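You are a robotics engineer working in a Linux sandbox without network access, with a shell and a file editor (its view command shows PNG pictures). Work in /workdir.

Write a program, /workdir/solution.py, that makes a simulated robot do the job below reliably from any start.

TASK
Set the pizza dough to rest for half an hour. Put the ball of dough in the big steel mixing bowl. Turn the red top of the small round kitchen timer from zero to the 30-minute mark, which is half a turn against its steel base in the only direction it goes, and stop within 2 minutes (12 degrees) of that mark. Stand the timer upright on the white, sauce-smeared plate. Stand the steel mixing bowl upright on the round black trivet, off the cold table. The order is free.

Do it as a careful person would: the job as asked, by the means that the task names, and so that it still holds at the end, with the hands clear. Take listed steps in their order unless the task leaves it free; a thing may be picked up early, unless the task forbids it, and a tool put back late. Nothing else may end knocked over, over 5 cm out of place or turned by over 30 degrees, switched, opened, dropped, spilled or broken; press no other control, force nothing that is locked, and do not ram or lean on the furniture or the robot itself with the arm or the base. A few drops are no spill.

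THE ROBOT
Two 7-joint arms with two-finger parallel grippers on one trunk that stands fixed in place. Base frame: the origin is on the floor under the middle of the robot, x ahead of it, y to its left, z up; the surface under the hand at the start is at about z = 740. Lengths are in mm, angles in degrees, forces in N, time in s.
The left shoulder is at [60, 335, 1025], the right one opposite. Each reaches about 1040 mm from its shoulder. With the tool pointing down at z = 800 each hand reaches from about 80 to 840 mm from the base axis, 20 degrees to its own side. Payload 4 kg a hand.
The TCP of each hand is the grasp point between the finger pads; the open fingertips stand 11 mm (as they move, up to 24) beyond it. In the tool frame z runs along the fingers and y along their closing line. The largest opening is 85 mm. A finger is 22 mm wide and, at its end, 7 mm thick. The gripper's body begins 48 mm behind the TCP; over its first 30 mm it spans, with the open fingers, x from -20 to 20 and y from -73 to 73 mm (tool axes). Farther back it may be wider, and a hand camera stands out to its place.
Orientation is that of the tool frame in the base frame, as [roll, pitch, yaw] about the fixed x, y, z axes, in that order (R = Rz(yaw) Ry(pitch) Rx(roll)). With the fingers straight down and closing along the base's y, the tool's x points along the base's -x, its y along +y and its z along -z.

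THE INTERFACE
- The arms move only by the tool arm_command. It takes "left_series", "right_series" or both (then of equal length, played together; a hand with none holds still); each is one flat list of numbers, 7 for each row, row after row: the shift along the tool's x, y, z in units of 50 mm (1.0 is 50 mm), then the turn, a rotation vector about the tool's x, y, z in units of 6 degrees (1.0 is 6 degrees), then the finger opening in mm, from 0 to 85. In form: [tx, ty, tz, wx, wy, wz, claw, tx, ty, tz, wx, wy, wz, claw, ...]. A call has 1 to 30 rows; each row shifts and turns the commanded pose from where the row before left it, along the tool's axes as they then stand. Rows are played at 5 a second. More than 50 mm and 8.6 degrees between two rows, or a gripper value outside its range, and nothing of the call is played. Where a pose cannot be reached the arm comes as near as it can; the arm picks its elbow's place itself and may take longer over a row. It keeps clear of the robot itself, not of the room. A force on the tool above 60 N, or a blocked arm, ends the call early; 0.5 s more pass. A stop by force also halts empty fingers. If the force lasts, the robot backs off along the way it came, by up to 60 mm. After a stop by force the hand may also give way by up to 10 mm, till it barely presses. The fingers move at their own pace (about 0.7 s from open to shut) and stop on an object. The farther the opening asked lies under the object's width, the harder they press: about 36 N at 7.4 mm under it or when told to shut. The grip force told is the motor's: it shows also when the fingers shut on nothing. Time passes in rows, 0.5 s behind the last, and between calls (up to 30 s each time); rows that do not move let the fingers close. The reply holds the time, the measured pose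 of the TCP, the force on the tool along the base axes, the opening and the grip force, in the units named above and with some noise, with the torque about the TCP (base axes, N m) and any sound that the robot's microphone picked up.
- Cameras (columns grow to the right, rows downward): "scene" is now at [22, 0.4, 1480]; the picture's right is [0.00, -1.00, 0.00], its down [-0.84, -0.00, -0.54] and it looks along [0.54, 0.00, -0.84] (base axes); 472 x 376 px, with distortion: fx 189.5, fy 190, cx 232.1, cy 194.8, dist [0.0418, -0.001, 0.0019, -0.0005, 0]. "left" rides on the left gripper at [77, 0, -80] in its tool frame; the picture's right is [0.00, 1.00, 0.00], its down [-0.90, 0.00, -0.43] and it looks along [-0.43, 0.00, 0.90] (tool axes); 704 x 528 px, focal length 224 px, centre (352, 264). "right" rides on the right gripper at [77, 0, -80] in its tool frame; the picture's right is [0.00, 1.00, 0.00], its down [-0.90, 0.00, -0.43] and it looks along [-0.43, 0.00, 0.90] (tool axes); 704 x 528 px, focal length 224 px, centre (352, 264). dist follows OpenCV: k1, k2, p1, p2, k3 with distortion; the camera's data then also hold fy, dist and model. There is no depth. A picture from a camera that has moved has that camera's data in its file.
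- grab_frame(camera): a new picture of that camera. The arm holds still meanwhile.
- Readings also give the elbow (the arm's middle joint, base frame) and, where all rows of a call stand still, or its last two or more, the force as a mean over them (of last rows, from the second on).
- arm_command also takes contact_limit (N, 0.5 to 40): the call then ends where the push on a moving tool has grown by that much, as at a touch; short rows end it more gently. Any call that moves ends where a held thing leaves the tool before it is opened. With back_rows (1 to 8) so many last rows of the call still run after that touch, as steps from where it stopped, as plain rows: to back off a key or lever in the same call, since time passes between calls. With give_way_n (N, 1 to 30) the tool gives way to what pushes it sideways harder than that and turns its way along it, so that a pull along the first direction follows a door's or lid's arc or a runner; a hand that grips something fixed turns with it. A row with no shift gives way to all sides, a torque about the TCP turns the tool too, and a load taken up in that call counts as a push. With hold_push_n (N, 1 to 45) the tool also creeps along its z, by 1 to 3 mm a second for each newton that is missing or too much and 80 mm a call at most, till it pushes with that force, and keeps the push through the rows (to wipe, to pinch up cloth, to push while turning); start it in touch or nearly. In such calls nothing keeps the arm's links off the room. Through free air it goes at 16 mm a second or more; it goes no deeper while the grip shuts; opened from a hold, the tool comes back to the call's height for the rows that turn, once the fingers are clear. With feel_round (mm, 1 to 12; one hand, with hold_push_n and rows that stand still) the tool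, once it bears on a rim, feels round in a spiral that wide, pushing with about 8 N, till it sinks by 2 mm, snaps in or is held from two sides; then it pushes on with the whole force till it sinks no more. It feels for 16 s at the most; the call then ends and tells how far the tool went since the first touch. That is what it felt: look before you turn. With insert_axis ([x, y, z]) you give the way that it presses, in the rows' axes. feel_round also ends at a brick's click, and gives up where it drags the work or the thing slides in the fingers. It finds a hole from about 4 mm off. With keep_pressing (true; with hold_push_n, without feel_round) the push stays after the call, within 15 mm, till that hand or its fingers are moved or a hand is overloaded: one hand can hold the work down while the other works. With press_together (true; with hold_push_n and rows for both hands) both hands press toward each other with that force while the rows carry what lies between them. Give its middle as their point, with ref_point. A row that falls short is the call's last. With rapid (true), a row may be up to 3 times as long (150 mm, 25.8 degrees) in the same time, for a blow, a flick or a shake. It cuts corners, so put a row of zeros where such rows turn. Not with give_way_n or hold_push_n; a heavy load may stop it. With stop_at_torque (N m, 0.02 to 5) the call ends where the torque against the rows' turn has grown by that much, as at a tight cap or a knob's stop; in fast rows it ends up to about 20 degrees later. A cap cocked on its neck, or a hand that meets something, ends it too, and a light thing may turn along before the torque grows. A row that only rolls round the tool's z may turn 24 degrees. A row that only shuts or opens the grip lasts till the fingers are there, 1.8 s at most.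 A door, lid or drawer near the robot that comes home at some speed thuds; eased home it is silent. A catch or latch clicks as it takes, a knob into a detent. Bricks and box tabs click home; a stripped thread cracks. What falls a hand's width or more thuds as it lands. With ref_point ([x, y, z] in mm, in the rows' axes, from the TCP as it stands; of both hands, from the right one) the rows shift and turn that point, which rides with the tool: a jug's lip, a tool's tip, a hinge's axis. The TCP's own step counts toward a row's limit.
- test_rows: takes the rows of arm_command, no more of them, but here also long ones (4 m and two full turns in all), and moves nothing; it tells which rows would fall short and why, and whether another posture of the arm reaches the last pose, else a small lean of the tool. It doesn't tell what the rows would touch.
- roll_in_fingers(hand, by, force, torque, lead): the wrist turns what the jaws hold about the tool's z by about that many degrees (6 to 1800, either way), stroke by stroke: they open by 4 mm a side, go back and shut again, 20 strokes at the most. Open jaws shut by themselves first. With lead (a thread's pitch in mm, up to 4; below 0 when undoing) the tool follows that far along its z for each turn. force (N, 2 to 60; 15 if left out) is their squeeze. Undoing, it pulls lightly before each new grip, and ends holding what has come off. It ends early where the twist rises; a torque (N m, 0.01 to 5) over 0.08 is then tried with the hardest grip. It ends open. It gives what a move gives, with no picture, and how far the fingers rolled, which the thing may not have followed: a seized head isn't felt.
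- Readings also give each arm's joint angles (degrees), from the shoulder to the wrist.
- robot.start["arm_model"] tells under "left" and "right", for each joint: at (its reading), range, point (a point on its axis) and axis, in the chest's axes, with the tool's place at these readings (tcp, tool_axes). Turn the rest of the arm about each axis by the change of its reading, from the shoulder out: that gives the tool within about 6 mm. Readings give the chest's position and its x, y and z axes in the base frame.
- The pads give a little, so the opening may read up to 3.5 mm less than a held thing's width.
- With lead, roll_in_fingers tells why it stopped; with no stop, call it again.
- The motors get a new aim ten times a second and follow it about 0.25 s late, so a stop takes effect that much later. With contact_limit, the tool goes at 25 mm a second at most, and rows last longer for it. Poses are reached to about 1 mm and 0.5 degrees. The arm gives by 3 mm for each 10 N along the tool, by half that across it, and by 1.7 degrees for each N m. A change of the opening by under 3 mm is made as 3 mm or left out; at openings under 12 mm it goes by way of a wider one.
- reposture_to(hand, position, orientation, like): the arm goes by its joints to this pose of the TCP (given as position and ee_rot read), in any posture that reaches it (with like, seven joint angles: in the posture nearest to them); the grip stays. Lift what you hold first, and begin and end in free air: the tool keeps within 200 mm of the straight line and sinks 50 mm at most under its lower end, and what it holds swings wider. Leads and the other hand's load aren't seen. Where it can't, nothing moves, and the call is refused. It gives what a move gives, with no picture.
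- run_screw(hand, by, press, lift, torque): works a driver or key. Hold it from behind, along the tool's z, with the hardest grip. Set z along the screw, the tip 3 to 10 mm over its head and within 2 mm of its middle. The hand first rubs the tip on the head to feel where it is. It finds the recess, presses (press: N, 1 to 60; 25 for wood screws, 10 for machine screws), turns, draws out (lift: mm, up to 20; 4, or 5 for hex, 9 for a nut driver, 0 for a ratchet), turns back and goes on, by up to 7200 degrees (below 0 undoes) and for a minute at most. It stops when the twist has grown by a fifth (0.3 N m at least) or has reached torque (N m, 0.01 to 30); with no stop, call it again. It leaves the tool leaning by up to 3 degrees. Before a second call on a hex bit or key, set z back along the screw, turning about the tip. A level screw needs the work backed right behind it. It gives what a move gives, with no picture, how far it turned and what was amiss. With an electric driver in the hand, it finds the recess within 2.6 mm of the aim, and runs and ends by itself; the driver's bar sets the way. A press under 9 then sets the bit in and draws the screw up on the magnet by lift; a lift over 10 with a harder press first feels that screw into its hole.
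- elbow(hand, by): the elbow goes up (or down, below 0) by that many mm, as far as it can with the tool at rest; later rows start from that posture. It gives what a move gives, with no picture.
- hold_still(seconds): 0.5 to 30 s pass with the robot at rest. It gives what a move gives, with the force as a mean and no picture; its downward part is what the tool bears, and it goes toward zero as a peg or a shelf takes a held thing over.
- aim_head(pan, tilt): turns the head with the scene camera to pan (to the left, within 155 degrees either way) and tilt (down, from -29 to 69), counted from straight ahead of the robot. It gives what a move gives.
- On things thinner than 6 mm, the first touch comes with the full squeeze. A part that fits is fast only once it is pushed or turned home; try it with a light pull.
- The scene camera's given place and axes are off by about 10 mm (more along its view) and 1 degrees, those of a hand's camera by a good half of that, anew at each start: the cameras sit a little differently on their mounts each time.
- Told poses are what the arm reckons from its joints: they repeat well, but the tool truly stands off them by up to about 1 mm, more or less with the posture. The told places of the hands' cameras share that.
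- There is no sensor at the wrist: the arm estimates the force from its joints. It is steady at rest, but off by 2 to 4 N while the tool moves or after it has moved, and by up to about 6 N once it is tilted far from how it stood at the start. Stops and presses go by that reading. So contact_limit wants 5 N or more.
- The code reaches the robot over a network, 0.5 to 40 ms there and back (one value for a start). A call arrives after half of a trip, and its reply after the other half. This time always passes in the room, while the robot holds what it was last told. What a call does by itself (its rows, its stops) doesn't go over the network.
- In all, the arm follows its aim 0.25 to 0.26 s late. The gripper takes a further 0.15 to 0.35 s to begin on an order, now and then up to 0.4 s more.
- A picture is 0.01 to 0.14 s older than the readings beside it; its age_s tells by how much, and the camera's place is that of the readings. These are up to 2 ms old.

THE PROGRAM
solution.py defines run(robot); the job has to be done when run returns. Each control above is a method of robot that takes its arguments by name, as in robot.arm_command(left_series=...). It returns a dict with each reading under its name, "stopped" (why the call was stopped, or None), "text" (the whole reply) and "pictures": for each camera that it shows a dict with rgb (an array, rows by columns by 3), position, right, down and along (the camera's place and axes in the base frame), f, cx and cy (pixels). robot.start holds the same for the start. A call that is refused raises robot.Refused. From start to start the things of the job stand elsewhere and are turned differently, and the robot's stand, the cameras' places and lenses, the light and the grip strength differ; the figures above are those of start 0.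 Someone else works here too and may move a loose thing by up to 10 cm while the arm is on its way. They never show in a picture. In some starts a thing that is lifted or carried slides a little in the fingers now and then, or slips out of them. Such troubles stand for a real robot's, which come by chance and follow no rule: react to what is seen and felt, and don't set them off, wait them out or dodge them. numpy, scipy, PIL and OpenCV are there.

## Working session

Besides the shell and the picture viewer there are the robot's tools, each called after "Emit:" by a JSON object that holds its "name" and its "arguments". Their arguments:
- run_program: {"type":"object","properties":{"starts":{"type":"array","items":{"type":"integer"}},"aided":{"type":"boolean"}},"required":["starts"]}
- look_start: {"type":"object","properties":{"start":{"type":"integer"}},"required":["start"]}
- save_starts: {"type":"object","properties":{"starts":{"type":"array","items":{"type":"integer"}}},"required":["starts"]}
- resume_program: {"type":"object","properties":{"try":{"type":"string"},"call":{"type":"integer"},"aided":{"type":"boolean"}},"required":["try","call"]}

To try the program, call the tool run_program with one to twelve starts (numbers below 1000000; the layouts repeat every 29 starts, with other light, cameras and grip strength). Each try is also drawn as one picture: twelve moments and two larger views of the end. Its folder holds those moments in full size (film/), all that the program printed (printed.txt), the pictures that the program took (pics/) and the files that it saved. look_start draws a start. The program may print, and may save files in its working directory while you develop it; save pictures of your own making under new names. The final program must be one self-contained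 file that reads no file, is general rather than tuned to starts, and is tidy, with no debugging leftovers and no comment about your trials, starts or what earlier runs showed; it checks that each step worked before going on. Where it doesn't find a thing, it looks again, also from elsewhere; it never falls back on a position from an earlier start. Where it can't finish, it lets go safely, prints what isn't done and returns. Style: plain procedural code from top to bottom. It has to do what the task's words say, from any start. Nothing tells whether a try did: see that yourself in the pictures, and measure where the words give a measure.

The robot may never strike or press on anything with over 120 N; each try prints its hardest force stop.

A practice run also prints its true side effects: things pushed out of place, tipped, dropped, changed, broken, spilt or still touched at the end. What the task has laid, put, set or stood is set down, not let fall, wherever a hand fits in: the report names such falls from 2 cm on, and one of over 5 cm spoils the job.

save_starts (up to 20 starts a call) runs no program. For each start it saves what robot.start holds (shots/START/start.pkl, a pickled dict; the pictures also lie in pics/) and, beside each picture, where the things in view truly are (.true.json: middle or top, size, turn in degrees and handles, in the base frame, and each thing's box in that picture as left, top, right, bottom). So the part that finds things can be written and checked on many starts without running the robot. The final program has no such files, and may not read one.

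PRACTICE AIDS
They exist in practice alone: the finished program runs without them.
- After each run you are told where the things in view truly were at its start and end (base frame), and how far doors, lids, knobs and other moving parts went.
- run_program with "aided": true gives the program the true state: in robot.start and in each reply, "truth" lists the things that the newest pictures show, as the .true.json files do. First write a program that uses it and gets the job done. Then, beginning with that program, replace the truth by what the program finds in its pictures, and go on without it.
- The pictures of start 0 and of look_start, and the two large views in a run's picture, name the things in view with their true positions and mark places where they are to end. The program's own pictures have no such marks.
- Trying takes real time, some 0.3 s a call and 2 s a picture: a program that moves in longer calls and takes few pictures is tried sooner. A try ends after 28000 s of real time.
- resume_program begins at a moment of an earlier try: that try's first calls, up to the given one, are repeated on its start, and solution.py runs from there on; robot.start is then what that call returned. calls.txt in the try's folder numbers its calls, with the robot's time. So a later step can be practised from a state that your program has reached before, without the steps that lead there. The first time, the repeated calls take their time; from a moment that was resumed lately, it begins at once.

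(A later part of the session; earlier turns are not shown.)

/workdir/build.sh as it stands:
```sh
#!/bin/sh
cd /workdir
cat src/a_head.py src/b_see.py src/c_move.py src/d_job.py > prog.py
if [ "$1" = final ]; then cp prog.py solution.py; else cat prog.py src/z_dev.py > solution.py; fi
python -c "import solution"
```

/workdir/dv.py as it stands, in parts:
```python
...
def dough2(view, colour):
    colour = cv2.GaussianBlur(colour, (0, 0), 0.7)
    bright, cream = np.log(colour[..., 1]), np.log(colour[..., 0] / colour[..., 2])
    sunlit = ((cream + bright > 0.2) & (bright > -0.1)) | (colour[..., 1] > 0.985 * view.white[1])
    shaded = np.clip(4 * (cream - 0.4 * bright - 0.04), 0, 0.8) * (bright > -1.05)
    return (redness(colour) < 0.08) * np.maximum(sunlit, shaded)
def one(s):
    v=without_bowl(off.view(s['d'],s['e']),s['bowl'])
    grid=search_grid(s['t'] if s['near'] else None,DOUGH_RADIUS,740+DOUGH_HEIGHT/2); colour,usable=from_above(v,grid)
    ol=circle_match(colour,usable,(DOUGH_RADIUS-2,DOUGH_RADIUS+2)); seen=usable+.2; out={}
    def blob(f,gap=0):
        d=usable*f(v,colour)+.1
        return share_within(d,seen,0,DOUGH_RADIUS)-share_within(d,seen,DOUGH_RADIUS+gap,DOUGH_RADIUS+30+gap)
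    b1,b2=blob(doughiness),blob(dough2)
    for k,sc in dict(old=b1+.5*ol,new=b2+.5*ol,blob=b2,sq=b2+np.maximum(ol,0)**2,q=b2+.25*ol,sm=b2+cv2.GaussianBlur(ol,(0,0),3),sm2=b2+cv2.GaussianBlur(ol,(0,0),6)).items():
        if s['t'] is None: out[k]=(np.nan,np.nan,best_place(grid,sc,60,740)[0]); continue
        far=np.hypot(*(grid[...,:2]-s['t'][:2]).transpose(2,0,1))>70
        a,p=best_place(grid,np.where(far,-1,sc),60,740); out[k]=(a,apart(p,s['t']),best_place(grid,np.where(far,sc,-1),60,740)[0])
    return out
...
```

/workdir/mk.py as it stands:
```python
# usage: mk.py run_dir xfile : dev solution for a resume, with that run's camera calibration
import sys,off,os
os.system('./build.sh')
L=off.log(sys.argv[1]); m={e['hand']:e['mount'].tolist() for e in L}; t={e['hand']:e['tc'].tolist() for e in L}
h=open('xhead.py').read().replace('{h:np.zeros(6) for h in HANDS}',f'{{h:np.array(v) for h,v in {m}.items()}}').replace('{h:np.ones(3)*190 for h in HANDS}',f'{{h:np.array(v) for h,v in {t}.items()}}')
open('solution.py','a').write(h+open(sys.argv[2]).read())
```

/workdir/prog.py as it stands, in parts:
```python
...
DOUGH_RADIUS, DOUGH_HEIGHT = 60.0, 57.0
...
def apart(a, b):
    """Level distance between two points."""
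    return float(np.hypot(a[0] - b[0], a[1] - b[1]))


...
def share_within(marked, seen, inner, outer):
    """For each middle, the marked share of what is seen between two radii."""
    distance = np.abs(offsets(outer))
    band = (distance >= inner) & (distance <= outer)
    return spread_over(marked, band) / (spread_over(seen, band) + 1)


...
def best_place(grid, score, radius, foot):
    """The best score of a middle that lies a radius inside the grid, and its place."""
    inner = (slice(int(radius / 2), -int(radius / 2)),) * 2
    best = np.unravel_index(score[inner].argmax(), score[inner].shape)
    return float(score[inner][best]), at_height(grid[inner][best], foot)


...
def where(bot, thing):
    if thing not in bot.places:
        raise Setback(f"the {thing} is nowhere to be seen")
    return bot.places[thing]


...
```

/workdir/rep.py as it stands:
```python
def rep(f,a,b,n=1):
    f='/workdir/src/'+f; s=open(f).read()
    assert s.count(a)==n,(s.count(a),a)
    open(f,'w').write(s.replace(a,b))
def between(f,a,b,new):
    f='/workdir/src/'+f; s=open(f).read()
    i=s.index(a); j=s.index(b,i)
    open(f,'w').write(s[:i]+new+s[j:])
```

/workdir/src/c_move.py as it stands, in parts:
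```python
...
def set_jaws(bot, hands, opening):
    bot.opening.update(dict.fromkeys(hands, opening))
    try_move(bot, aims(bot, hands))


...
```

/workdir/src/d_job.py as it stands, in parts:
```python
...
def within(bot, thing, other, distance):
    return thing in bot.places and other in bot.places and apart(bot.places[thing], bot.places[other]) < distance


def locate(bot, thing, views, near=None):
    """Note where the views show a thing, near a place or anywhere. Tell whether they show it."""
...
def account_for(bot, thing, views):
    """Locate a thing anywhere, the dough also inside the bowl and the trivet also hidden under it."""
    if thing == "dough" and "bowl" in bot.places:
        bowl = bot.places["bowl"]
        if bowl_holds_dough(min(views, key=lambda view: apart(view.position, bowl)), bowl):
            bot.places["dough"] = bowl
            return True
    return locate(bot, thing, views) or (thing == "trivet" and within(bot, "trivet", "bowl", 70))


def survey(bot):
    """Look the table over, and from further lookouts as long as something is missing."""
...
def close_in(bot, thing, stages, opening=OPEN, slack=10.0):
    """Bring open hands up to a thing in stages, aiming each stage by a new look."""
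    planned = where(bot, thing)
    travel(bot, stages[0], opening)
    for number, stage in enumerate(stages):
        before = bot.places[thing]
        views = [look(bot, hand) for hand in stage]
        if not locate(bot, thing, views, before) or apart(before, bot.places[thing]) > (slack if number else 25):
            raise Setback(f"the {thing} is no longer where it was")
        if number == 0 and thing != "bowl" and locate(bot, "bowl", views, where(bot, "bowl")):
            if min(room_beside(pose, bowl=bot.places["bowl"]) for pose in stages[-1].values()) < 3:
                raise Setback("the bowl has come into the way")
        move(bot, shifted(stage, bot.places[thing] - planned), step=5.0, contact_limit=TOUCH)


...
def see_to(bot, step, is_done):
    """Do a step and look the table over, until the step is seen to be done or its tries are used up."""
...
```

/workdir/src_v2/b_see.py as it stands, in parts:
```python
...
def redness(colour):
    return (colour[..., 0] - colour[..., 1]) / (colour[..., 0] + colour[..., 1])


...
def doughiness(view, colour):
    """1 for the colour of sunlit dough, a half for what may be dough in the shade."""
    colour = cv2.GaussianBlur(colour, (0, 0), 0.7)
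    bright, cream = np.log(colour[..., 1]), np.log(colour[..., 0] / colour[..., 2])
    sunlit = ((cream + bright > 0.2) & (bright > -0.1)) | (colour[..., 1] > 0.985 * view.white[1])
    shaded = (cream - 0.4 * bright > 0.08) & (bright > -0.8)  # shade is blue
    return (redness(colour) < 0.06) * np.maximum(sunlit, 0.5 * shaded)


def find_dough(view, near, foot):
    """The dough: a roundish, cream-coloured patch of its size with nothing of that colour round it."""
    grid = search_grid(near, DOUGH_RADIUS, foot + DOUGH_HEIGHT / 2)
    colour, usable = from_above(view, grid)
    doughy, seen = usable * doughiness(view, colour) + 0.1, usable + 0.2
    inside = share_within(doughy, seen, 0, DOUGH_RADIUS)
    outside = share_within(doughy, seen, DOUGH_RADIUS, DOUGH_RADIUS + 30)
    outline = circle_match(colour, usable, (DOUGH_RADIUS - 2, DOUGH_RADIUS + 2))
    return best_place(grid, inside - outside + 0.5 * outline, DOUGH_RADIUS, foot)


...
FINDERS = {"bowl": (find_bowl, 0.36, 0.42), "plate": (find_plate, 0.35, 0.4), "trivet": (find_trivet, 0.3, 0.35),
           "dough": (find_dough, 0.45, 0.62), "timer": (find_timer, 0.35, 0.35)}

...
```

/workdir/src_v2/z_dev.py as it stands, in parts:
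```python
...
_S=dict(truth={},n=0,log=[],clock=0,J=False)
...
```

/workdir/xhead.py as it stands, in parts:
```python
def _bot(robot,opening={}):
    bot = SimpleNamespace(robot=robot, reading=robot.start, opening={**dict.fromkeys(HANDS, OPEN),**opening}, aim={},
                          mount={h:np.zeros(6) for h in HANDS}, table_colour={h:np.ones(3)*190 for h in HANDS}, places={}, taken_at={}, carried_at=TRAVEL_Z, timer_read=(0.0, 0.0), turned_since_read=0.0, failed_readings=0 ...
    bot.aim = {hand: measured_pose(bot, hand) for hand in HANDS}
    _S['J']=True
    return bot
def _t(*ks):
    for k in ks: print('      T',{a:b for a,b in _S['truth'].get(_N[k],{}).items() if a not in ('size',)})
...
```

```bash
cd /workdir && python - <<'E'
s=open('dv.py').read()
a=s.index('    def blob('); b=s.index("        if s['t'] is None: out[k]")
s=s[:a]+'''    d=usable*dough2(v,colour); ins=share_within(d+.1,seen,0,DOUGH_RADIUS)
    o1=share_within(d+.1,seen,60,90); o2=share_within((d>.9)+.06,seen,70,100); o3=share_within(d*d+.06,seen,66,96)
    so=cv2.GaussianBlur(ol,(0,0),4)
    for k,sc in dict(a=ins-o1-o2+.5*ol,b=ins-2*o3+.5*ol,c=ins-2*o3+so,d=ins-1.5*o1+.5*ol,e=ins-3*o3+.5*ol).items():
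'''+s[b:]
s=s.replace("best_place(grid,sc,60,740)[0]); continue","best_place(grid,sc,60,740)[0],*best_place(grid,sc,60,740)[1][:2]); continue").replace("best_place(grid,np.where(far,sc,-1),60,740)[0])","(f:=best_place(grid,np.where(far,sc,-1),60,740))[0],*f[1][:2])")
s+="        print('   worst false',a[np.argsort(-a[:,2])[:6],2:].tolist().__repr__()[:400])\n"
open('dv.py','w').write(s)
E
python dv.py | sed -E 's/(\.[0-9]{2})[0-9]+/\1/g'
```

```text
a
   far 176 score [0.45 0.64 0.73] err [ 4.   8.6 20.4] false [0.37 0.46 0.49]
   near 80 score [0.56 0.67 0.86] err [2.   4.47 6.  ] false [0.13 0.26 0.31]
   oddfar 10 score [0.33 0.35 0.46] err [18.65 21.71 22.63] false [0.38 0.45 0.48]
   oddnear 4 score [0.44 0.44 0.48] err [ 6.32  9.45 10.  ] false [0.13 0.17 0.18]
   worst false [[0.49, 498.0, -156.0], [0.49, 360.0, -242.0], [0.48, 362.0, -270.0], [0.47, 408.0, -222.0], [0.47, 406.0, -234.0], [0.47, 406.0, -226.0]]
b
   far 176 score [0.5  0.69 0.81] err [ 4.47  8.6  11.31] false [0.45 0.53 0.56]
   near 80 score [0.56 0.77 0.89] err [2.   4.02 6.  ] false [0.22 0.27 0.32]
   oddfar 10 score [0.41 0.42 0.52] err [17.2  20.18 21.26] false [0.45 0.52 0.55]
   oddnear 4 score [0.54 0.54 0.56] err [7.29 8.25 8.25] false [0.19 0.2  0.2 ]
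   worst false [[0.55, 662.0, 168.0], [0.55, 660.0, 172.0], [0.55, 662.0, 168.0], [0.54, 658.0, 132.0], [0.53, 722.0, 202.0], [0.53, 498.0, -158.0]]
c
   far 176 score [0.56 0.76 0.91] err [ 4.47  8.49 12.81] false [0.51 0.61 0.64]
   near 80 score [0.63 0.83 0.96] err [2.83 4.47 6.  ] false [0.23 0.35 0.38]
   oddfar 10 score [0.43 0.45 0.6 ] err [14.21 18.87 18.87] false [0.51 0.61 0.62]
   oddnear 4 score [0.59 0.6  0.63] err [3.41 4.4  4.47] false [0.19 0.22 0.22]
   worst false [[0.63, 758.0, 220.0], [0.63, 670.0, 200.0], [0.63, 764.0, 220.0], [0.62, 658.0, 130.0], [0.62, 660.0, 128.0], [0.62, 664.0, 168.0]]
d
   far 176 score [0.39 0.56 0.68] err [ 4.47 10.05 15.62] false [0.34 0.42 0.47]
   near 80 score [0.51 0.7  0.84] err [2.   4.47 6.  ] false [0.14 0.22 0.25]
   oddfar 10 score [0.3  0.32 0.41] err [20.   21.63 21.63] false [0.36 0.4  0.44]
   oddnear 4 score [0.38 0.39 0.44] err [ 8.16 10.   10.  ] false [0.11 0.12 0.12]
   worst false [[0.47, 832.0, -370.0], [0.45, 994.0, -248.0], [0.45, 498.0, -156.0], [0.44, 834.0, -372.0], [0.44, 990.0, -294.0], [0.44, 998.0, -346.0]]
e
   far 176 score [0.26 0.54 0.69] err [ 4.47  8.49 11.31] false [0.32 0.43 0.48]
   near 80 score [0.31 0.6  0.8 ] err [2.   4.02 6.  ] false [0.09 0.17 0.24]
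   oddfar 10 score [0.2  0.22 0.31] err [15.46 18.19 18.44] false [0.34 0.43 0.45]
   oddnear 4 score [0.42 0.42 0.46] err [6.32 7.96 8.25] false [0.04 0.05 0.05]
   worst false [[0.47, 992.0, -246.0], [0.46, 996.0, -342.0], [0.45, 992.0, -246.0], [0.44, 662.0, 170.0], [0.44, 990.0, -294.0], [0.43, 662.0, 166.0]]
```

```bash
cd /workdir && python - <<'E'
from rep import rep
rep('b_see.py','"""1 for the colour of sunlit dough, a half for what may be dough in the shade."""','"""1 for the colour of sunlit dough, less for what may be dough in the shade."""',1)
rep('b_see.py','''    shaded = (cream - 0.4 * bright > 0.08) & (bright > -0.8)  # shade is blue
    return (redness(colour) < 0.06) * np.maximum(sunlit, 0.5 * shaded)
''','''    shaded = np.clip(4 * (cream - 0.4 * bright - 0.04), 0, 0.8) * (bright > -1.05)  # shade is blue
    return (redness(colour) < 0.08) * np.maximum(sunlit, shaded)
''',1)
rep('b_see.py','''    doughy, seen = usable * doughiness(view, colour) + 0.1, usable + 0.2
    inside = share_within(doughy, seen, 0, DOUGH_RADIUS)
    outside = share_within(doughy, seen, DOUGH_RADIUS, DOUGH_RADIUS + 30)
''','''    doughy, seen = usable * doughiness(view, colour), usable + 0.2
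    inside = share_within(doughy + 0.1, seen, 0, DOUGH_RADIUS)
    outside = share_within(doughy ** 2 + 0.06, seen, DOUGH_RADIUS + 6, DOUGH_RADIUS + 36)
''',1)
rep('b_see.py','inside - outside + 0.5 * outline','inside - 2 * outside + 0.5 * outline',1)
rep('b_see.py','(find_dough, 0.45, 0.62)','(find_dough, 0.42, 0.6)',1)
rep('d_job.py','''    return locate(bot, thing, views) or (thing == "trivet" and within(bot, "trivet", "bowl", 70))
''','''    if locate(bot, thing, views) or (thing == "trivet" and within(bot, "trivet", "bowl", 70)):
        return True
    # Dough that has been pinched is out of shape, and is recognised only near its last place.
    return thing == "dough" and thing in bot.places and locate(bot, thing, views, bot.places[thing])
''',1)
rep('d_job.py','''        if not locate(bot, thing, views, before) or apart(before, bot.places[thing]) > (slack if number else 25):
''','''        if not locate(bot, thing, views, before) or apart(before, bot.places[thing]) > slack + 15 * (number == 0):
''',1)
E
cat > x9.py <<'E'
_move=move
def move(bot,goals,**kw):
    w=_sys._getframe(1).f_code.co_name
    if w=='carry_over' and _S.get('what') is None:
        _S['what']='dough'; _move(bot,{h:bot.aim[h]+_FR*(g-bot.aim[h]) for h,g in goals.items()},**kw)
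        o=bot.opening['left']; set_jaws(bot,['left'],60.); set_jaws(bot,['left'],o)
    _move(bot,goals,**kw)
_FR=0.2
def _run(robot):
    bot=_bot(robot); _S['J']=False
    survey(bot); see_to(bot,put_dough_in_bowl,dough_is_in_bowl); _t('bowl','trivet','dough')
E
python mk.py runs/029_start123 x9.py
```

```text
(no output)
```

Emit:
{"name": "resume_program", "arguments": {"try": "029_start123", "call": 23, "aided": true}}

```text
start 123: the program ran to its end; ended at 120 s after 44 calls; force stops 0; side effects: none; picture: runs/031_start123/film.png
truly, at the start (base frame, mm): dough ball middle [820.0, 0.0, 765.0]; steel mixing bowl middle [768.0, 270.0, 802.0], turned 97.0 degrees; dial middle [463.0, 103.0, 788.0], turned to 0.0 degrees (shut 0.0, open 355.0); kitchen timer middle [463.0, 103.0, 757.0], turned -108.0 degrees; side plate middle [497.0, -208.0, 750.0], turned -96.0 degrees; trivet middle [789.0, -174.0, 749.0], turned 5.0 degrees
truly, at the end (base frame, mm): dough ball middle [774.0, 270.0, 774.0]; steel mixing bowl middle [773.0, 269.0, 802.0], turned 97.0 degrees; dial middle [500.0, -209.0, 794.0], turned to 0.0 degrees (shut 0.0, open 355.0); kitchen timer middle [500.0, -209.0, 763.0], turned -139.0 degrees; side plate middle [497.0, -208.0, 750.0], turned -96.0 degrees; trivet middle [789.0, -174.0, 749.0], turned 5.0 degrees; kitchen scale tare button middle [704.0, -425.0, 759.0], slid to -0.0 (shut 0.0, open 2.0)
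truly, parts that move: dial turns from 0 (shut) to 355 (open) degrees: 0 at the start, 0 to 0 on the way, 0 at the end; kitchen scale tare button slides from 0 (shut) to 2 (open) mm: -0 at the start, -0 to -0 on the way, -0 at the end
```

```bash
cd /workdir && grep -v "^     [bpt][a-z]* #" runs/031_start123/printed.txt | sed -e 's/the force on the tool changed.*/TOUCH/' | cut -c1-200 | sed -n 14,90p
```

```text
#13 t66.5 draw<put_dough_in_bowl L [822.9   0.5 785.9] F[-1.1 -2.  -4.9] gap 20.7/18.6 T[820.0, 0.0, 769.0]/
#14 t68.8 draw<put_dough_in_bowl L [794.9  10.2 788.3] F[-1.6 -0.8 -0.8] gap 19.9/13.4 T[791.0, 9.0, 768.0]/
#15 t71.8 lift<put_dough_in_bowl L [794.4   8.9 939.7] F[ 1.3 -1.7 -1.3] gap 19.9/9.3 T[792.0, 8.0, 915.0]/
#16 t73.4 carry_over<put_dough_in_bowl L [789.5  61.9 939.2] F[-0.9 -1.  -4.4] gap 16.0/16.1 T[786.0, 60.0, 913.0]/
#17 t74.7 set_jaws<carry_over<put_dough_in_bowl L [790.   61.8 940.1] F[-0.6 -3.6  3.1] gap 59.7/0.0 T[815.0, 52.0, 767.0]/
#18 t76.5 set_jaws<carry_over<put_dough_in_bowl L [790.1  61.6 939.4] F[ 0.1 -3.3  4.9] gap 12.9/0.1 T[814.0, 52.0, 766.0]/
#19 t78.8 carry_over<put_dough_in_bowl L [769.5 271.4 940.7] F[-0.2 -3.9  2.4] gap 12.9/0.0 T[814.0, 52.0, 766.0]/
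Setback in put_dough_in_bowl: the load has slipped out of the jaws
#20 t79.8 let_go
#21 t81.3 set_jaws<let_go L [769.6 271.6 940.5] F[-0.8 -3.6  1.5] gap 85.0/0.1 R [ 450.  -429.7 1060.3] F[-0.8  0.1 -0.5] gap 85.0/0.0
#22 t83.8 survey L [ 480.1  260.3 1078. ] F[ 0.3 -1.2  1.7] gap 85.0/0.1 R [ 480.1 -259.3 1080. ] F[-0.1  1.4 -1.6] gap 85.0/0.2
     bowl_holds_dough -> False 
     dough #23l 0.41 [798.  64. 740.] err [-16.  12.] LOW
     dough #24r 0.59 [798.  46. 740.] err [-16.  -6.] 
     dough #23l 0.41 [798.  64. 740.] err [-16.  12.] LOW
     dough #24r 0.59 [798.  46. 740.] err [-16.  -6.] 
#25 t86.9 travel<close_in<put_dough_in_bowl R [ 450.6 -430.5 1058.9] F[-1.3 -0.3 -1.3] gap 85.0/0.1 T[814.0, 52.0, 766.0]/
#26 t89.7 travel<close_in<put_dough_in_bowl L [798.9  47.3 928.9] F[-0.2  0.2  0.4] gap 85.0/0.1 T[814.0, 52.0, 766.0]/
     dough #27l 0.57 [804.  50. 740.] err [-10.  -2.] 
#28 t92.6 close_in<put_dough_in_bowl L [803.7  51.3 874.7] F[-0.4 -0.3  3.6] gap 85.0/0.1 T[814.0, 52.0, 766.0]/
     dough #29l 0.53 [806.  50. 740.] err [-8. -2.] 
#30 t95.2 close_in<put_dough_in_bowl L [805.6  51.9 830. ] F[-1.3 -1.7  2.6] gap 85.0/0.1 T[814.0, 52.0, 766.0]/
#31 t97.9 put_dough_in_bowl L [811.6  50.5 767.8] F[-1.1 -0.4 27.6] gap 87.0/4.5 T[816.0, 53.0, 762.0]/
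#32 t101.0 set_jaws<take_hold<put_dough_in_bowl L [812.1  46.6 772.8] F[-4.8 -1.2 29.1] gap 26.1/28.9 T[822.0, 51.0, 763.0]/
#33 t102.8 draw<put_dough_in_bowl L [806.1  52.3 786.4] F[-0.1 -1.5 -4.4] gap 21.1/19.7 T[816.0, 59.0, 771.0]/
#34 t103.8 draw<put_dough_in_bowl L [791.4  56.8 787.8] F[ 0.6 -2.1 -3.3] gap 20.7/17.1 T[802.0, 63.0, 771.0]/
#35 t106.3 lift<put_dough_in_bowl L [792.7  56.7 939.6] F[ 0.3 -1.3 -2.4] gap 20.3/13.3 T[803.0, 63.0, 920.0]/
#36 t108.8 carry_over<put_dough_in_bowl L [767.2 270.2 940.2] F[-0.2 -1.3 -2.6] gap 16.0/21.3 T[775.0, 271.0, 916.0]/
#38 t110.4 put_dough_in_bowl L [767.4 269.3 824.8] F[-1.7 -3.4 -1.6] gap 16.0/19.3 T[775.0, 270.0, 800.0]/
#39 t112.6 put_dough_in_bowl L [766.5 269.5 798.9] F[-2.  -0.9 -0.3] gap 16.0/19.0 T[775.0, 270.0, 778.0]/ stopped in row 8 (left hand): TOUCH
#40 t114.8 set_jaws<release<put_dough_in_bowl L [766.5 269.5 799.2] F[-0.2 -2.   2.4] gap 85.0/0.1 T[774.0, 270.0, 775.0]/
#41 t116.6 rise<release<put_dough_in_bowl L [768.3 268.7 928.5] F[-0.6  0.2  1.8] gap 85.0/0.0 T[774.0, 270.0, 774.0]/
#42 t119.7 survey L [ 480.3  259.1 1080.4] F[ 1.4 -0.4  0.9] gap 85.0/0.0 R [ 480.  -260.7 1079.9] F[ 0.   0.2 -1.7] gap 85.0/0.1
     bowl_holds_dough -> True 
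      T {'name': 'steel mixing bowl', 'centre': [773.0, 269.0, 802.0], 'yaw': 97.0, 'tilt': 0, 'foot_top_z': [740.0, 865.0]}
      T {'name': 'trivet', 'centre': [789.0, -174.0, 749.0], 'yaw': 5.0, 'tilt': 0, 'foot_top_z': [740.0, 758.0]}
      T {'name': 'dough ball', 'centre': [774.0, 270.0, 774.0], 'corners': [[844.0, 283.0, 768.0], [709.0, 311.0, 776.0], [704.0, 253.0, 774.0], [837.0, 229.0, 772.0]], 'top_z': 834.0}
END clock 119.7 calls 44 cpu 4.4
                                                                                                                                                                                                        
```

```bash
cd /workdir && ./build.sh final && cp solution.py sol_v2.py && wc -l solution.py && awk 'length>119' solution.py; python -m pyflakes solution.py 2>&1 | head; grep -n -i "truth\|pickle\|open(" solution.py; python -c "
b=[29*(500+37*i)+l for i,l in enumerate([12,0,1,2,5,8,9,10,11,13,14,19])];print(b)
b=[29*(1500+41*i)+l for i,l in enumerate([16,17,20,21,22,23,24,25,27,3,4,6])];print(b)
b=[29*(9000+713*i)+l for i,l in enumerate([7,15,18,26,28,12,19,24,1,21,8,0])];print(b)"
```

```text
1022 solution.py
python3.13: No module named pyflakes
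[14512, 15573, 16647, 17721, 18797, 19873, 20947, 22021, 23095, 24170, 25244, 26322]
[43516, 44706, 45898, 47088, 48278, 49468, 50658, 51848, 53039, 54204, 55394, 56585]
[261007, 281692, 302372, 323057, 343736, 364397, 385081, 405763, 426417, 447114, 467778, 488447]
```

Emit:
{"name": "run_program", "arguments": {"starts": [14512,15573,16647,17721,18797,19873,20947,22021,23095,24170,25244,26322], "aided": false}}

```text
start 14512: the program ran to its end; ended at 184 s after 109 calls; force stops 0; side effects: none; picture: runs/032_start14512/film.png
truly, at the start (base frame, mm): dough ball middle [870.0, 50.0, 765.0]; steel mixing bowl middle [764.0, 311.0, 802.0], turned 72.0 degrees; dial middle [513.0, 212.0, 788.0], turned to 0.0 degrees (shut 0.0, open 355.0); kitchen timer middle [513.0, 212.0, 757.0], turned -91.0 degrees; side plate middle [620.0, 25.0, 750.0], turned 174.0 degrees; trivet middle [850.0, -130.0, 749.0], turned -90.0 degrees
truly, at the end (base frame, mm): dough ball middle [848.0, -133.0, 790.0]; steel mixing bowl middle [849.0, -131.0, 820.0], turned 75.0 degrees; dial middle [623.0, 27.0, 794.0], turned to 178.6 degrees (shut 0.0, open 355.0); kitchen timer middle [623.0, 27.0, 763.0], turned -101.0 degrees; side plate middle [620.0, 25.0, 750.0], turned 174.0 degrees; trivet middle [850.0, -130.0, 749.0], turned -90.0 degrees; kitchen scale tare button middle [754.0, -375.0, 759.0], slid to -0.0 (shut 0.0, open 2.0)
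truly, parts that move: dial turns from 0 (shut) to 355 (open) degrees: 0 at the start, 0 to 185.8 on the way, 178.6 at the end; kitchen scale tare button slides from 0 (shut) to 2 (open) mm: -0 at the start, -0 to -0 on the way, -0 at the end
Done: the dough in the bowl
Done: the timer at 30 minutes
Done: the timer on the plate
Done: the bowl on the trivet

start 15573: the program ran to its end; ended at 183 s after 112 calls; force stops 0; side effects: none; picture: runs/032_start15573/film.png
truly, at the start (base frame, mm): dough ball middle [820.0, -50.0, 765.0]; steel mixing bowl middle [690.0, 276.0, 802.0], turned 62.0 degrees; dial middle [460.0, 31.0, 788.0], turned to 0.0 degrees (shut 0.0, open 355.0); kitchen timer middle [460.0, 31.0, 757.0], turned 78.0 degrees; side plate middle [513.0, -408.0, 750.0], turned -105.0 degrees; trivet middle [828.0, -212.0, 749.0], turned 179.0 degrees
truly, at the end (base frame, mm): dough ball middle [820.0, -216.0, 790.0]; steel mixing bowl middle [826.0, -213.0, 820.0], turned 68.0 degrees; dial middle [515.0, -404.0, 794.0], turned to 173.9 degrees (shut 0.0, open 355.0); kitchen timer middle [515.0, -404.0, 763.0], turned 19.0 degrees; side plate middle [513.0, -408.0, 750.0], turned -105.0 degrees; trivet middle [828.0, -212.0, 749.0], turned 179.0 degrees; kitchen scale tare button middle [704.0, -475.0, 759.0], slid to -0.0 (shut 0.0, open 2.0)
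truly, parts that move: dial turns from 0 (shut) to 355 (open) degrees: 0 at the start, 0 to 181.1 on the way, 173.9 at the end; kitchen scale tare button slides from 0 (shut) to 2 (open) mm: -0 at the start, -0 to -0 on the way, -0 at the end
Done: the dough in the bowl
Done: the timer at 30 minutes
Done: the timer on the plate
Done: the bowl on the trivet

start 16647: the program ran to its end; ended at 176 s after 107 calls; force stops 0; side effects: none; picture: runs/032_start16647/film.png
truly, at the start (base frame, mm): dough ball middle [820.0, 0.0, 765.0]; steel mixing bowl middle [681.0, 279.0, 802.0], turned 67.0 degrees; dial middle [607.0, -45.0, 788.0], turned to 0.0 degrees (shut 0.0, open 355.0); kitchen timer middle [607.0, -45.0, 757.0], turned 24.0 degrees; side plate middle [561.0, -339.0, 750.0], turned 90.0 degrees; trivet middle [842.0, -161.0, 749.0], turned 6.0 degrees
truly, at the end (base frame, mm): dough ball middle [838.0, -163.0, 790.0]; steel mixing bowl middle [842.0, -158.0, 820.0], turned 68.0 degrees; dial middle [567.0, -340.0, 794.0], turned to 173.7 degrees (shut 0.0, open 355.0); kitchen timer middle [567.0, -340.0, 763.0], turned -14.0 degrees; side plate middle [561.0, -339.0, 750.0], turned 90.0 degrees; trivet middle [842.0, -161.0, 749.0], turned 6.0 degrees; kitchen scale tare button middle [704.0, -425.0, 759.0], slid to -0.0 (shut 0.0, open 2.0)
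truly, parts that move: dial turns from 0 (shut) to 355 (open) degrees: 0 at the start, 0 to 180.9 on the way, 173.7 at the end; kitchen scale tare button slides from 0 (shut) to 2 (open) mm: -0 at the start, -0 to -0 on the way, -0 at the end
Done: the dough in the bowl
Done: the timer at 30 minutes
Done: the timer on the plate
Done: the bowl on the trivet

start 17721: the program ran to its end; ended at 211 s after 137 calls; force stops 0; side effects: none; picture: runs/032_start17721/film.png
truly, at the start (base frame, mm): dough ball middle [820.0, 0.0, 765.0]; steel mixing bowl middle [715.0, 293.0, 802.0], turned 63.0 degrees; dial middle [511.0, 20.0, 788.0], turned to 0.0 degrees (shut 0.0, open 355.0); kitchen timer middle [511.0, 20.0, 757.0], turned 170.0 degrees; side plate middle [507.0, -257.0, 750.0], turned -153.0 degrees; trivet middle [800.0, -180.0, 749.0], turned -90.0 degrees
truly, at the end (base frame, mm): dough ball middle [793.0, -184.0, 789.0]; steel mixing bowl middle [799.0, -182.0, 820.0], turned 63.0 degrees; dial middle [518.0, -262.0, 794.0], turned to 175.3 degrees (shut 0.0, open 355.0); kitchen timer middle [518.0, -262.0, 763.0], turned 116.0 degrees; side plate middle [507.0, -257.0, 750.0], turned -153.0 degrees; trivet middle [800.0, -180.0, 749.0], turned -90.0 degrees; kitchen scale tare button middle [704.0, -425.0, 759.0], slid to -0.0 (shut 0.0, open 2.0)
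truly, parts that move: dial turns from 0 (shut) to 355 (open) degrees: 0 at the start, 0 to 182.1 on the way, 175.3 at the end; kitchen scale tare button slides from 0 (shut) to 2 (open) mm: -0 at the start, -0 to -0 on the way, -0 at the end
Done: the dough in the bowl
Done: the timer at 30 minutes
Done: the timer on the plate
Done: the bowl on the trivet

start 18797: the program ran to its end; ended at 180 s after 107 calls; force stops 0; side effects: none; picture: runs/032_start18797/film.png
truly, at the start (base frame, mm): dough ball middle [770.0, -50.0, 765.0]; steel mixing bowl middle [719.0, 242.0, 802.0], turned 174.0 degrees; dial middle [594.0, -18.0, 788.0], turned to 0.0 degrees (shut 0.0, open 355.0); kitchen timer middle [594.0, -18.0, 757.0], turned 135.0 degrees; side plate middle [440.0, -364.0, 750.0], turned 84.0 degrees; trivet middle [750.0, -230.0, 749.0], turned -90.0 degrees
truly, at the end (base frame, mm): dough ball middle [747.0, -232.0, 789.0]; steel mixing bowl middle [753.0, -229.0, 820.0], turned 177.0 degrees; dial middle [441.0, -360.0, 794.0], turned to 177.2 degrees (shut 0.0, open 355.0); kitchen timer middle [441.0, -360.0, 763.0], turned 96.0 degrees; side plate middle [440.0, -364.0, 750.0], turned 84.0 degrees; trivet middle [750.0, -230.0, 749.0], turned -90.0 degrees; kitchen scale tare button middle [654.0, -475.0, 759.0], slid to -0.0 (shut 0.0, open 2.0); kitchen scale middle [740.0, -420.0, 749.0], turned -90.0 degrees
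truly, parts that move: dial turns from 0 (shut) to 355 (open) degrees: 0 at the start, 0 to 184.3 on the way, 177.2 at the end; kitchen scale tare button slides from 0 (shut) to 2 (open) mm: -0 at the start, -0 to -0 on the way, -0 at the end
Done: the dough in the bowl
Done: the timer at 30 minutes
Done: the timer on the plate
Done: the bowl on the trivet

start 19873: the program ran to its end; ended at 199 s after 137 calls; force stops 0; side effects: none; picture: runs/032_start19873/film.png
truly, at the start (base frame, mm): dough ball middle [770.0, -50.0, 765.0]; steel mixing bowl middle [666.0, 198.0, 802.0], turned -32.0 degrees; dial middle [592.0, -42.0, 788.0], turned to 0.0 degrees (shut 0.0, open 355.0); kitchen timer middle [592.0, -42.0, 757.0], turned 170.0 degrees; side plate middle [450.0, -245.0, 750.0], turned 82.0 degrees; trivet middle [750.0, -230.0, 749.0], turned -90.0 degrees
truly, at the end (base frame, mm): dough ball middle [749.0, -233.0, 789.0]; steel mixing bowl middle [753.0, -231.0, 820.0], turned -35.0 degrees; dial middle [454.0, -239.0, 794.0], turned to 176.9 degrees (shut 0.0, open 355.0); kitchen timer middle [454.0, -239.0, 763.0], turned 154.0 degrees; side plate middle [450.0, -245.0, 750.0], turned 82.0 degrees; trivet middle [750.0, -230.0, 749.0], turned -90.0 degrees; kitchen scale tare button middle [654.0, -475.0, 759.0], slid to -0.0 (shut 0.0, open 2.0); kitchen scale middle [740.0, -420.0, 749.0], turned -90.0 degrees
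truly, parts that move: dial turns from 0 (shut) to 355 (open) degrees: 0 at the start, 0 to 183.2 on the way, 176.9 at the end; kitchen scale tare button slides from 0 (shut) to 2 (open) mm: -0 at the start, -0 to -0 on the way, -0 at the end
Done: the dough in the bowl
Done: the timer at 30 minutes
Done: the timer on the plate
Done: the bowl on the trivet

start 20947: the program ran to its end; ended at 178 s after 109 calls; force stops 0; side effects: none; picture: runs/032_start20947/film.png
truly, at the start (base frame, mm): dough ball middle [820.0, -50.0, 765.0]; steel mixing bowl middle [748.0, 209.0, 802.0], turned 176.0 degrees; dial middle [521.0, 29.0, 788.0], turned to 0.0 degrees (shut 0.0, open 355.0); kitchen timer middle [521.0, 29.0, 757.0], turned -66.0 degrees; side plate middle [508.0, -254.0, 750.0], turned -129.0 degrees; trivet middle [800.0, -230.0, 749.0], turned -90.0 degrees
truly, at the end (base frame, mm): dough ball middle [788.0, -236.0, 790.0]; steel mixing bowl middle [795.0, -232.0, 820.0], turned -180.0 degrees; dial middle [510.0, -253.0, 794.0], turned to 180.1 degrees (shut 0.0, open 355.0); kitchen timer middle [510.0, -253.0, 763.0], turned -95.0 degrees; side plate middle [508.0, -254.0, 750.0], turned -129.0 degrees; trivet middle [800.0, -230.0, 749.0], turned -90.0 degrees; kitchen scale tare button middle [704.0, -475.0, 759.0], slid to -0.0 (shut 0.0, open 2.0)
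truly, parts that move: dial turns from 0 (shut) to 355 (open) degrees: 0 at the start, 0 to 187.1 on the way, 180.1 at the end; kitchen scale tare button slides from 0 (shut) to 2 (open) mm: -0 at the start, -0 to -0 on the way, -0 at the end
Done: the dough in the bowl
Done: the timer at 30 minutes
Done: the timer on the plate
Done: the bowl on the trivet

start 22021: the program ran to its end; ended at 165 s after 105 calls; force stops 0; side effects: none; picture: runs/032_start22021/film.png
truly, at the start (base frame, mm): dough ball middle [820.0, 0.0, 765.0]; steel mixing bowl middle [742.0, 232.0, 802.0], turned -107.0 degrees; dial middle [532.0, -33.0, 788.0], turned to 0.0 degrees (shut 0.0, open 355.0); kitchen timer middle [532.0, -33.0, 757.0], turned 38.0 degrees; side plate middle [512.0, -293.0, 750.0], turned 116.0 degrees; trivet middle [800.0, -180.0, 749.0], turned -90.0 degrees
truly, at the end (base frame, mm): dough ball middle [798.0, -180.0, 791.0]; steel mixing bowl middle [804.0, -181.0, 820.0], turned -109.0 degrees; dial middle [518.0, -294.0, 794.0], turned to 175.8 degrees (shut 0.0, open 355.0); kitchen timer middle [518.0, -294.0, 763.0], turned 6.0 degrees; side plate middle [512.0, -293.0, 750.0], turned 116.0 degrees; trivet middle [800.0, -180.0, 749.0], turned -90.0 degrees; kitchen scale tare button middle [704.0, -425.0, 759.0], slid to -0.0 (shut 0.0, open 2.0)
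truly, parts that move: dial turns from 0 (shut) to 355 (open) degrees: 0 at the start, 0 to 182.3 on the way, 175.8 at the end; kitchen scale tare button slides from 0 (shut) to 2 (open) mm: -0 at the start, -0 to -0 on the way, -0 at the end
Done: the dough in the bowl
Done: the timer at 30 minutes
Done: the timer on the plate
Done: the bowl on the trivet

start 23095: the program ran to its end; ended at 210 s after 127 calls; force stops 0; side effects: none; picture: runs/032_start23095/film.png
truly, at the start (base frame, mm): dough ball middle [820.0, 0.0, 765.0]; steel mixing bowl middle [742.0, 231.0, 802.0], turned -105.0 degrees; dial middle [518.0, 49.0, 788.0], turned to 0.0 degrees (shut 0.0, open 355.0); kitchen timer middle [518.0, 49.0, 757.0], turned -2.0 degrees; side plate middle [509.0, -249.0, 750.0], turned 10.0 degrees; trivet middle [800.0, -180.0, 749.0], turned -90.0 degrees
truly, at the end (base frame, mm): dough ball middle [789.0, -178.0, 789.0]; steel mixing bowl middle [793.0, -178.0, 820.0], turned -101.0 degrees; dial middle [511.0, -250.0, 794.0], turned to 175.2 degrees (shut 0.0, open 355.0); kitchen timer middle [511.0, -250.0, 763.0], turned -39.0 degrees; side plate middle [509.0, -249.0, 750.0], turned 10.0 degrees; trivet middle [800.0, -180.0, 749.0], turned -90.0 degrees; kitchen scale tare button middle [704.0, -425.0, 759.0], slid to -0.0 (shut 0.0, open 2.0)
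truly, parts that move: dial turns from 0 (shut) to 355 (open) degrees: 0 at the start, 0 to 182.2 on the way, 175.2 at the end; kitchen scale tare button slides from 0 (shut) to 2 (open) mm: -0 at the start, -0 to -0 on the way, -0 at the end
Setback in put_timer_on_plate: stopped in row 6 (right hand): the held thing left the tool; the commanded pose is now the measured one
Done: the dough in the bowl
Done: the timer at 30 minutes
Done: the timer on the plate
Done: the bowl on the trivet

start 24170: the program ran to its end; ended at 181 s after 109 calls; force stops 0; side effects: none; picture: runs/032_start24170/film.png
truly, at the start (base frame, mm): dough ball middle [820.0, 0.0, 765.0]; steel mixing bowl middle [765.0, 276.0, 802.0], turned 176.0 degrees; dial middle [670.0, -20.0, 788.0], turned to 0.0 degrees (shut 0.0, open 355.0); kitchen timer middle [670.0, -20.0, 757.0], turned 44.0 degrees; side plate middle [539.0, -246.0, 750.0], turned 71.0 degrees; trivet middle [826.0, -158.0, 749.0], turned -94.0 degrees
truly, at the end (base frame, mm): dough ball middle [817.0, -158.0, 789.0]; steel mixing bowl middle [819.0, -156.0, 820.0], turned 179.0 degrees; dial middle [544.0, -244.0, 794.0], turned to 176.7 degrees (shut 0.0, open 355.0); kitchen timer middle [544.0, -244.0, 763.0], turned 22.0 degrees; side plate middle [539.0, -246.0, 750.0], turned 71.0 degrees; trivet middle [826.0, -158.0, 749.0], turned -94.0 degrees; kitchen scale tare button middle [704.0, -425.0, 759.0], slid to -0.0 (shut 0.0, open 2.0)
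truly, parts that move: dial turns from 0 (shut) to 355 (open) degrees: 0 at the start, 0 to 183.7 on the way, 176.7 at the end; kitchen scale tare button slides from 0 (shut) to 2 (open) mm: -0 at the start, -0 to -0 on the way, -0 at the end
Done: the dough in the bowl
Done: the timer at 30 minutes
Done: the timer on the plate
Done: the bowl on the trivet

start 25244: the program ran to its end; ended at 183 s after 109 calls; force stops 0; side effects: none; picture: runs/032_start25244/film.png
truly, at the start (base frame, mm): dough ball middle [820.0, 50.0, 765.0]; steel mixing bowl middle [699.0, 273.0, 802.0], turned -7.0 degrees; dial middle [665.0, 28.0, 788.0], turned to 0.0 degrees (shut 0.0, open 355.0); kitchen timer middle [665.0, 28.0, 757.0], turned 104.0 degrees; side plate middle [499.0, -247.0, 750.0], turned 87.0 degrees; trivet middle [800.0, -130.0, 749.0], turned -90.0 degrees
truly, at the end (base frame, mm): dough ball middle [797.0, -128.0, 789.0]; steel mixing bowl middle [799.0, -128.0, 820.0], turned -6.0 degrees; dial middle [500.0, -246.0, 794.0], turned to 176.2 degrees (shut 0.0, open 355.0); kitchen timer middle [500.0, -246.0, 763.0], turned 100.0 degrees; side plate middle [499.0, -247.0, 750.0], turned 87.0 degrees; trivet middle [800.0, -130.0, 749.0], turned -90.0 degrees; kitchen scale tare button middle [704.0, -375.0, 759.0], slid to -0.0 (shut 0.0, open 2.0)
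truly, parts that move: dial turns from 0 (shut) to 355 (open) degrees: 0 at the start, 0 to 183.1 on the way, 176.2 at the end; kitchen scale tare button slides from 0 (shut) to 2 (open) mm: -0 at the start, -0 to -0 on the way, -0 at the end
Done: the dough in the bowl
Done: the timer at 30 minutes
Done: the timer on the plate
Done: the bowl on the trivet

start 26322: the program ran to its end; ended at 183 s after 108 calls; force stops 0; side effects: none; picture: runs/032_start26322/film.png
truly, at the start (base frame, mm): dough ball middle [870.0, -50.0, 765.0]; steel mixing bowl middle [772.0, 242.0, 802.0], turned -4.0 degrees; dial middle [658.0, -27.0, 788.0], turned to 0.0 degrees (shut 0.0, open 355.0); kitchen timer middle [658.0, -27.0, 757.0], turned 125.0 degrees; side plate middle [580.0, -299.0, 750.0], turned -165.0 degrees; trivet middle [850.0, -230.0, 749.0], turned -90.0 degrees
truly, at the end (base frame, mm): dough ball middle [848.0, -239.0, 791.0]; steel mixing bowl middle [857.0, -236.0, 820.0], turned -7.0 degrees; dial middle [582.0, -293.0, 794.0], turned to 177.4 degrees (shut 0.0, open 355.0); kitchen timer middle [582.0, -293.0, 763.0], turned 103.0 degrees; side plate middle [580.0, -299.0, 750.0], turned -165.0 degrees; trivet middle [850.0, -230.0, 749.0], turned -90.0 degrees
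truly, parts that move: dial turns from 0 (shut) to 355 (open) degrees: 0 at the start, 0 to 184.7 on the way, 177.4 at the end; kitchen scale tare button slides from 0 (shut) to 2 (open) mm: -0 at the start, -0 to -0 on the way, -0 at the end
Done: the dough in the bowl
Done: the timer at 30 minutes
Done: the timer on the plate
Done: the bowl on the trivet
```

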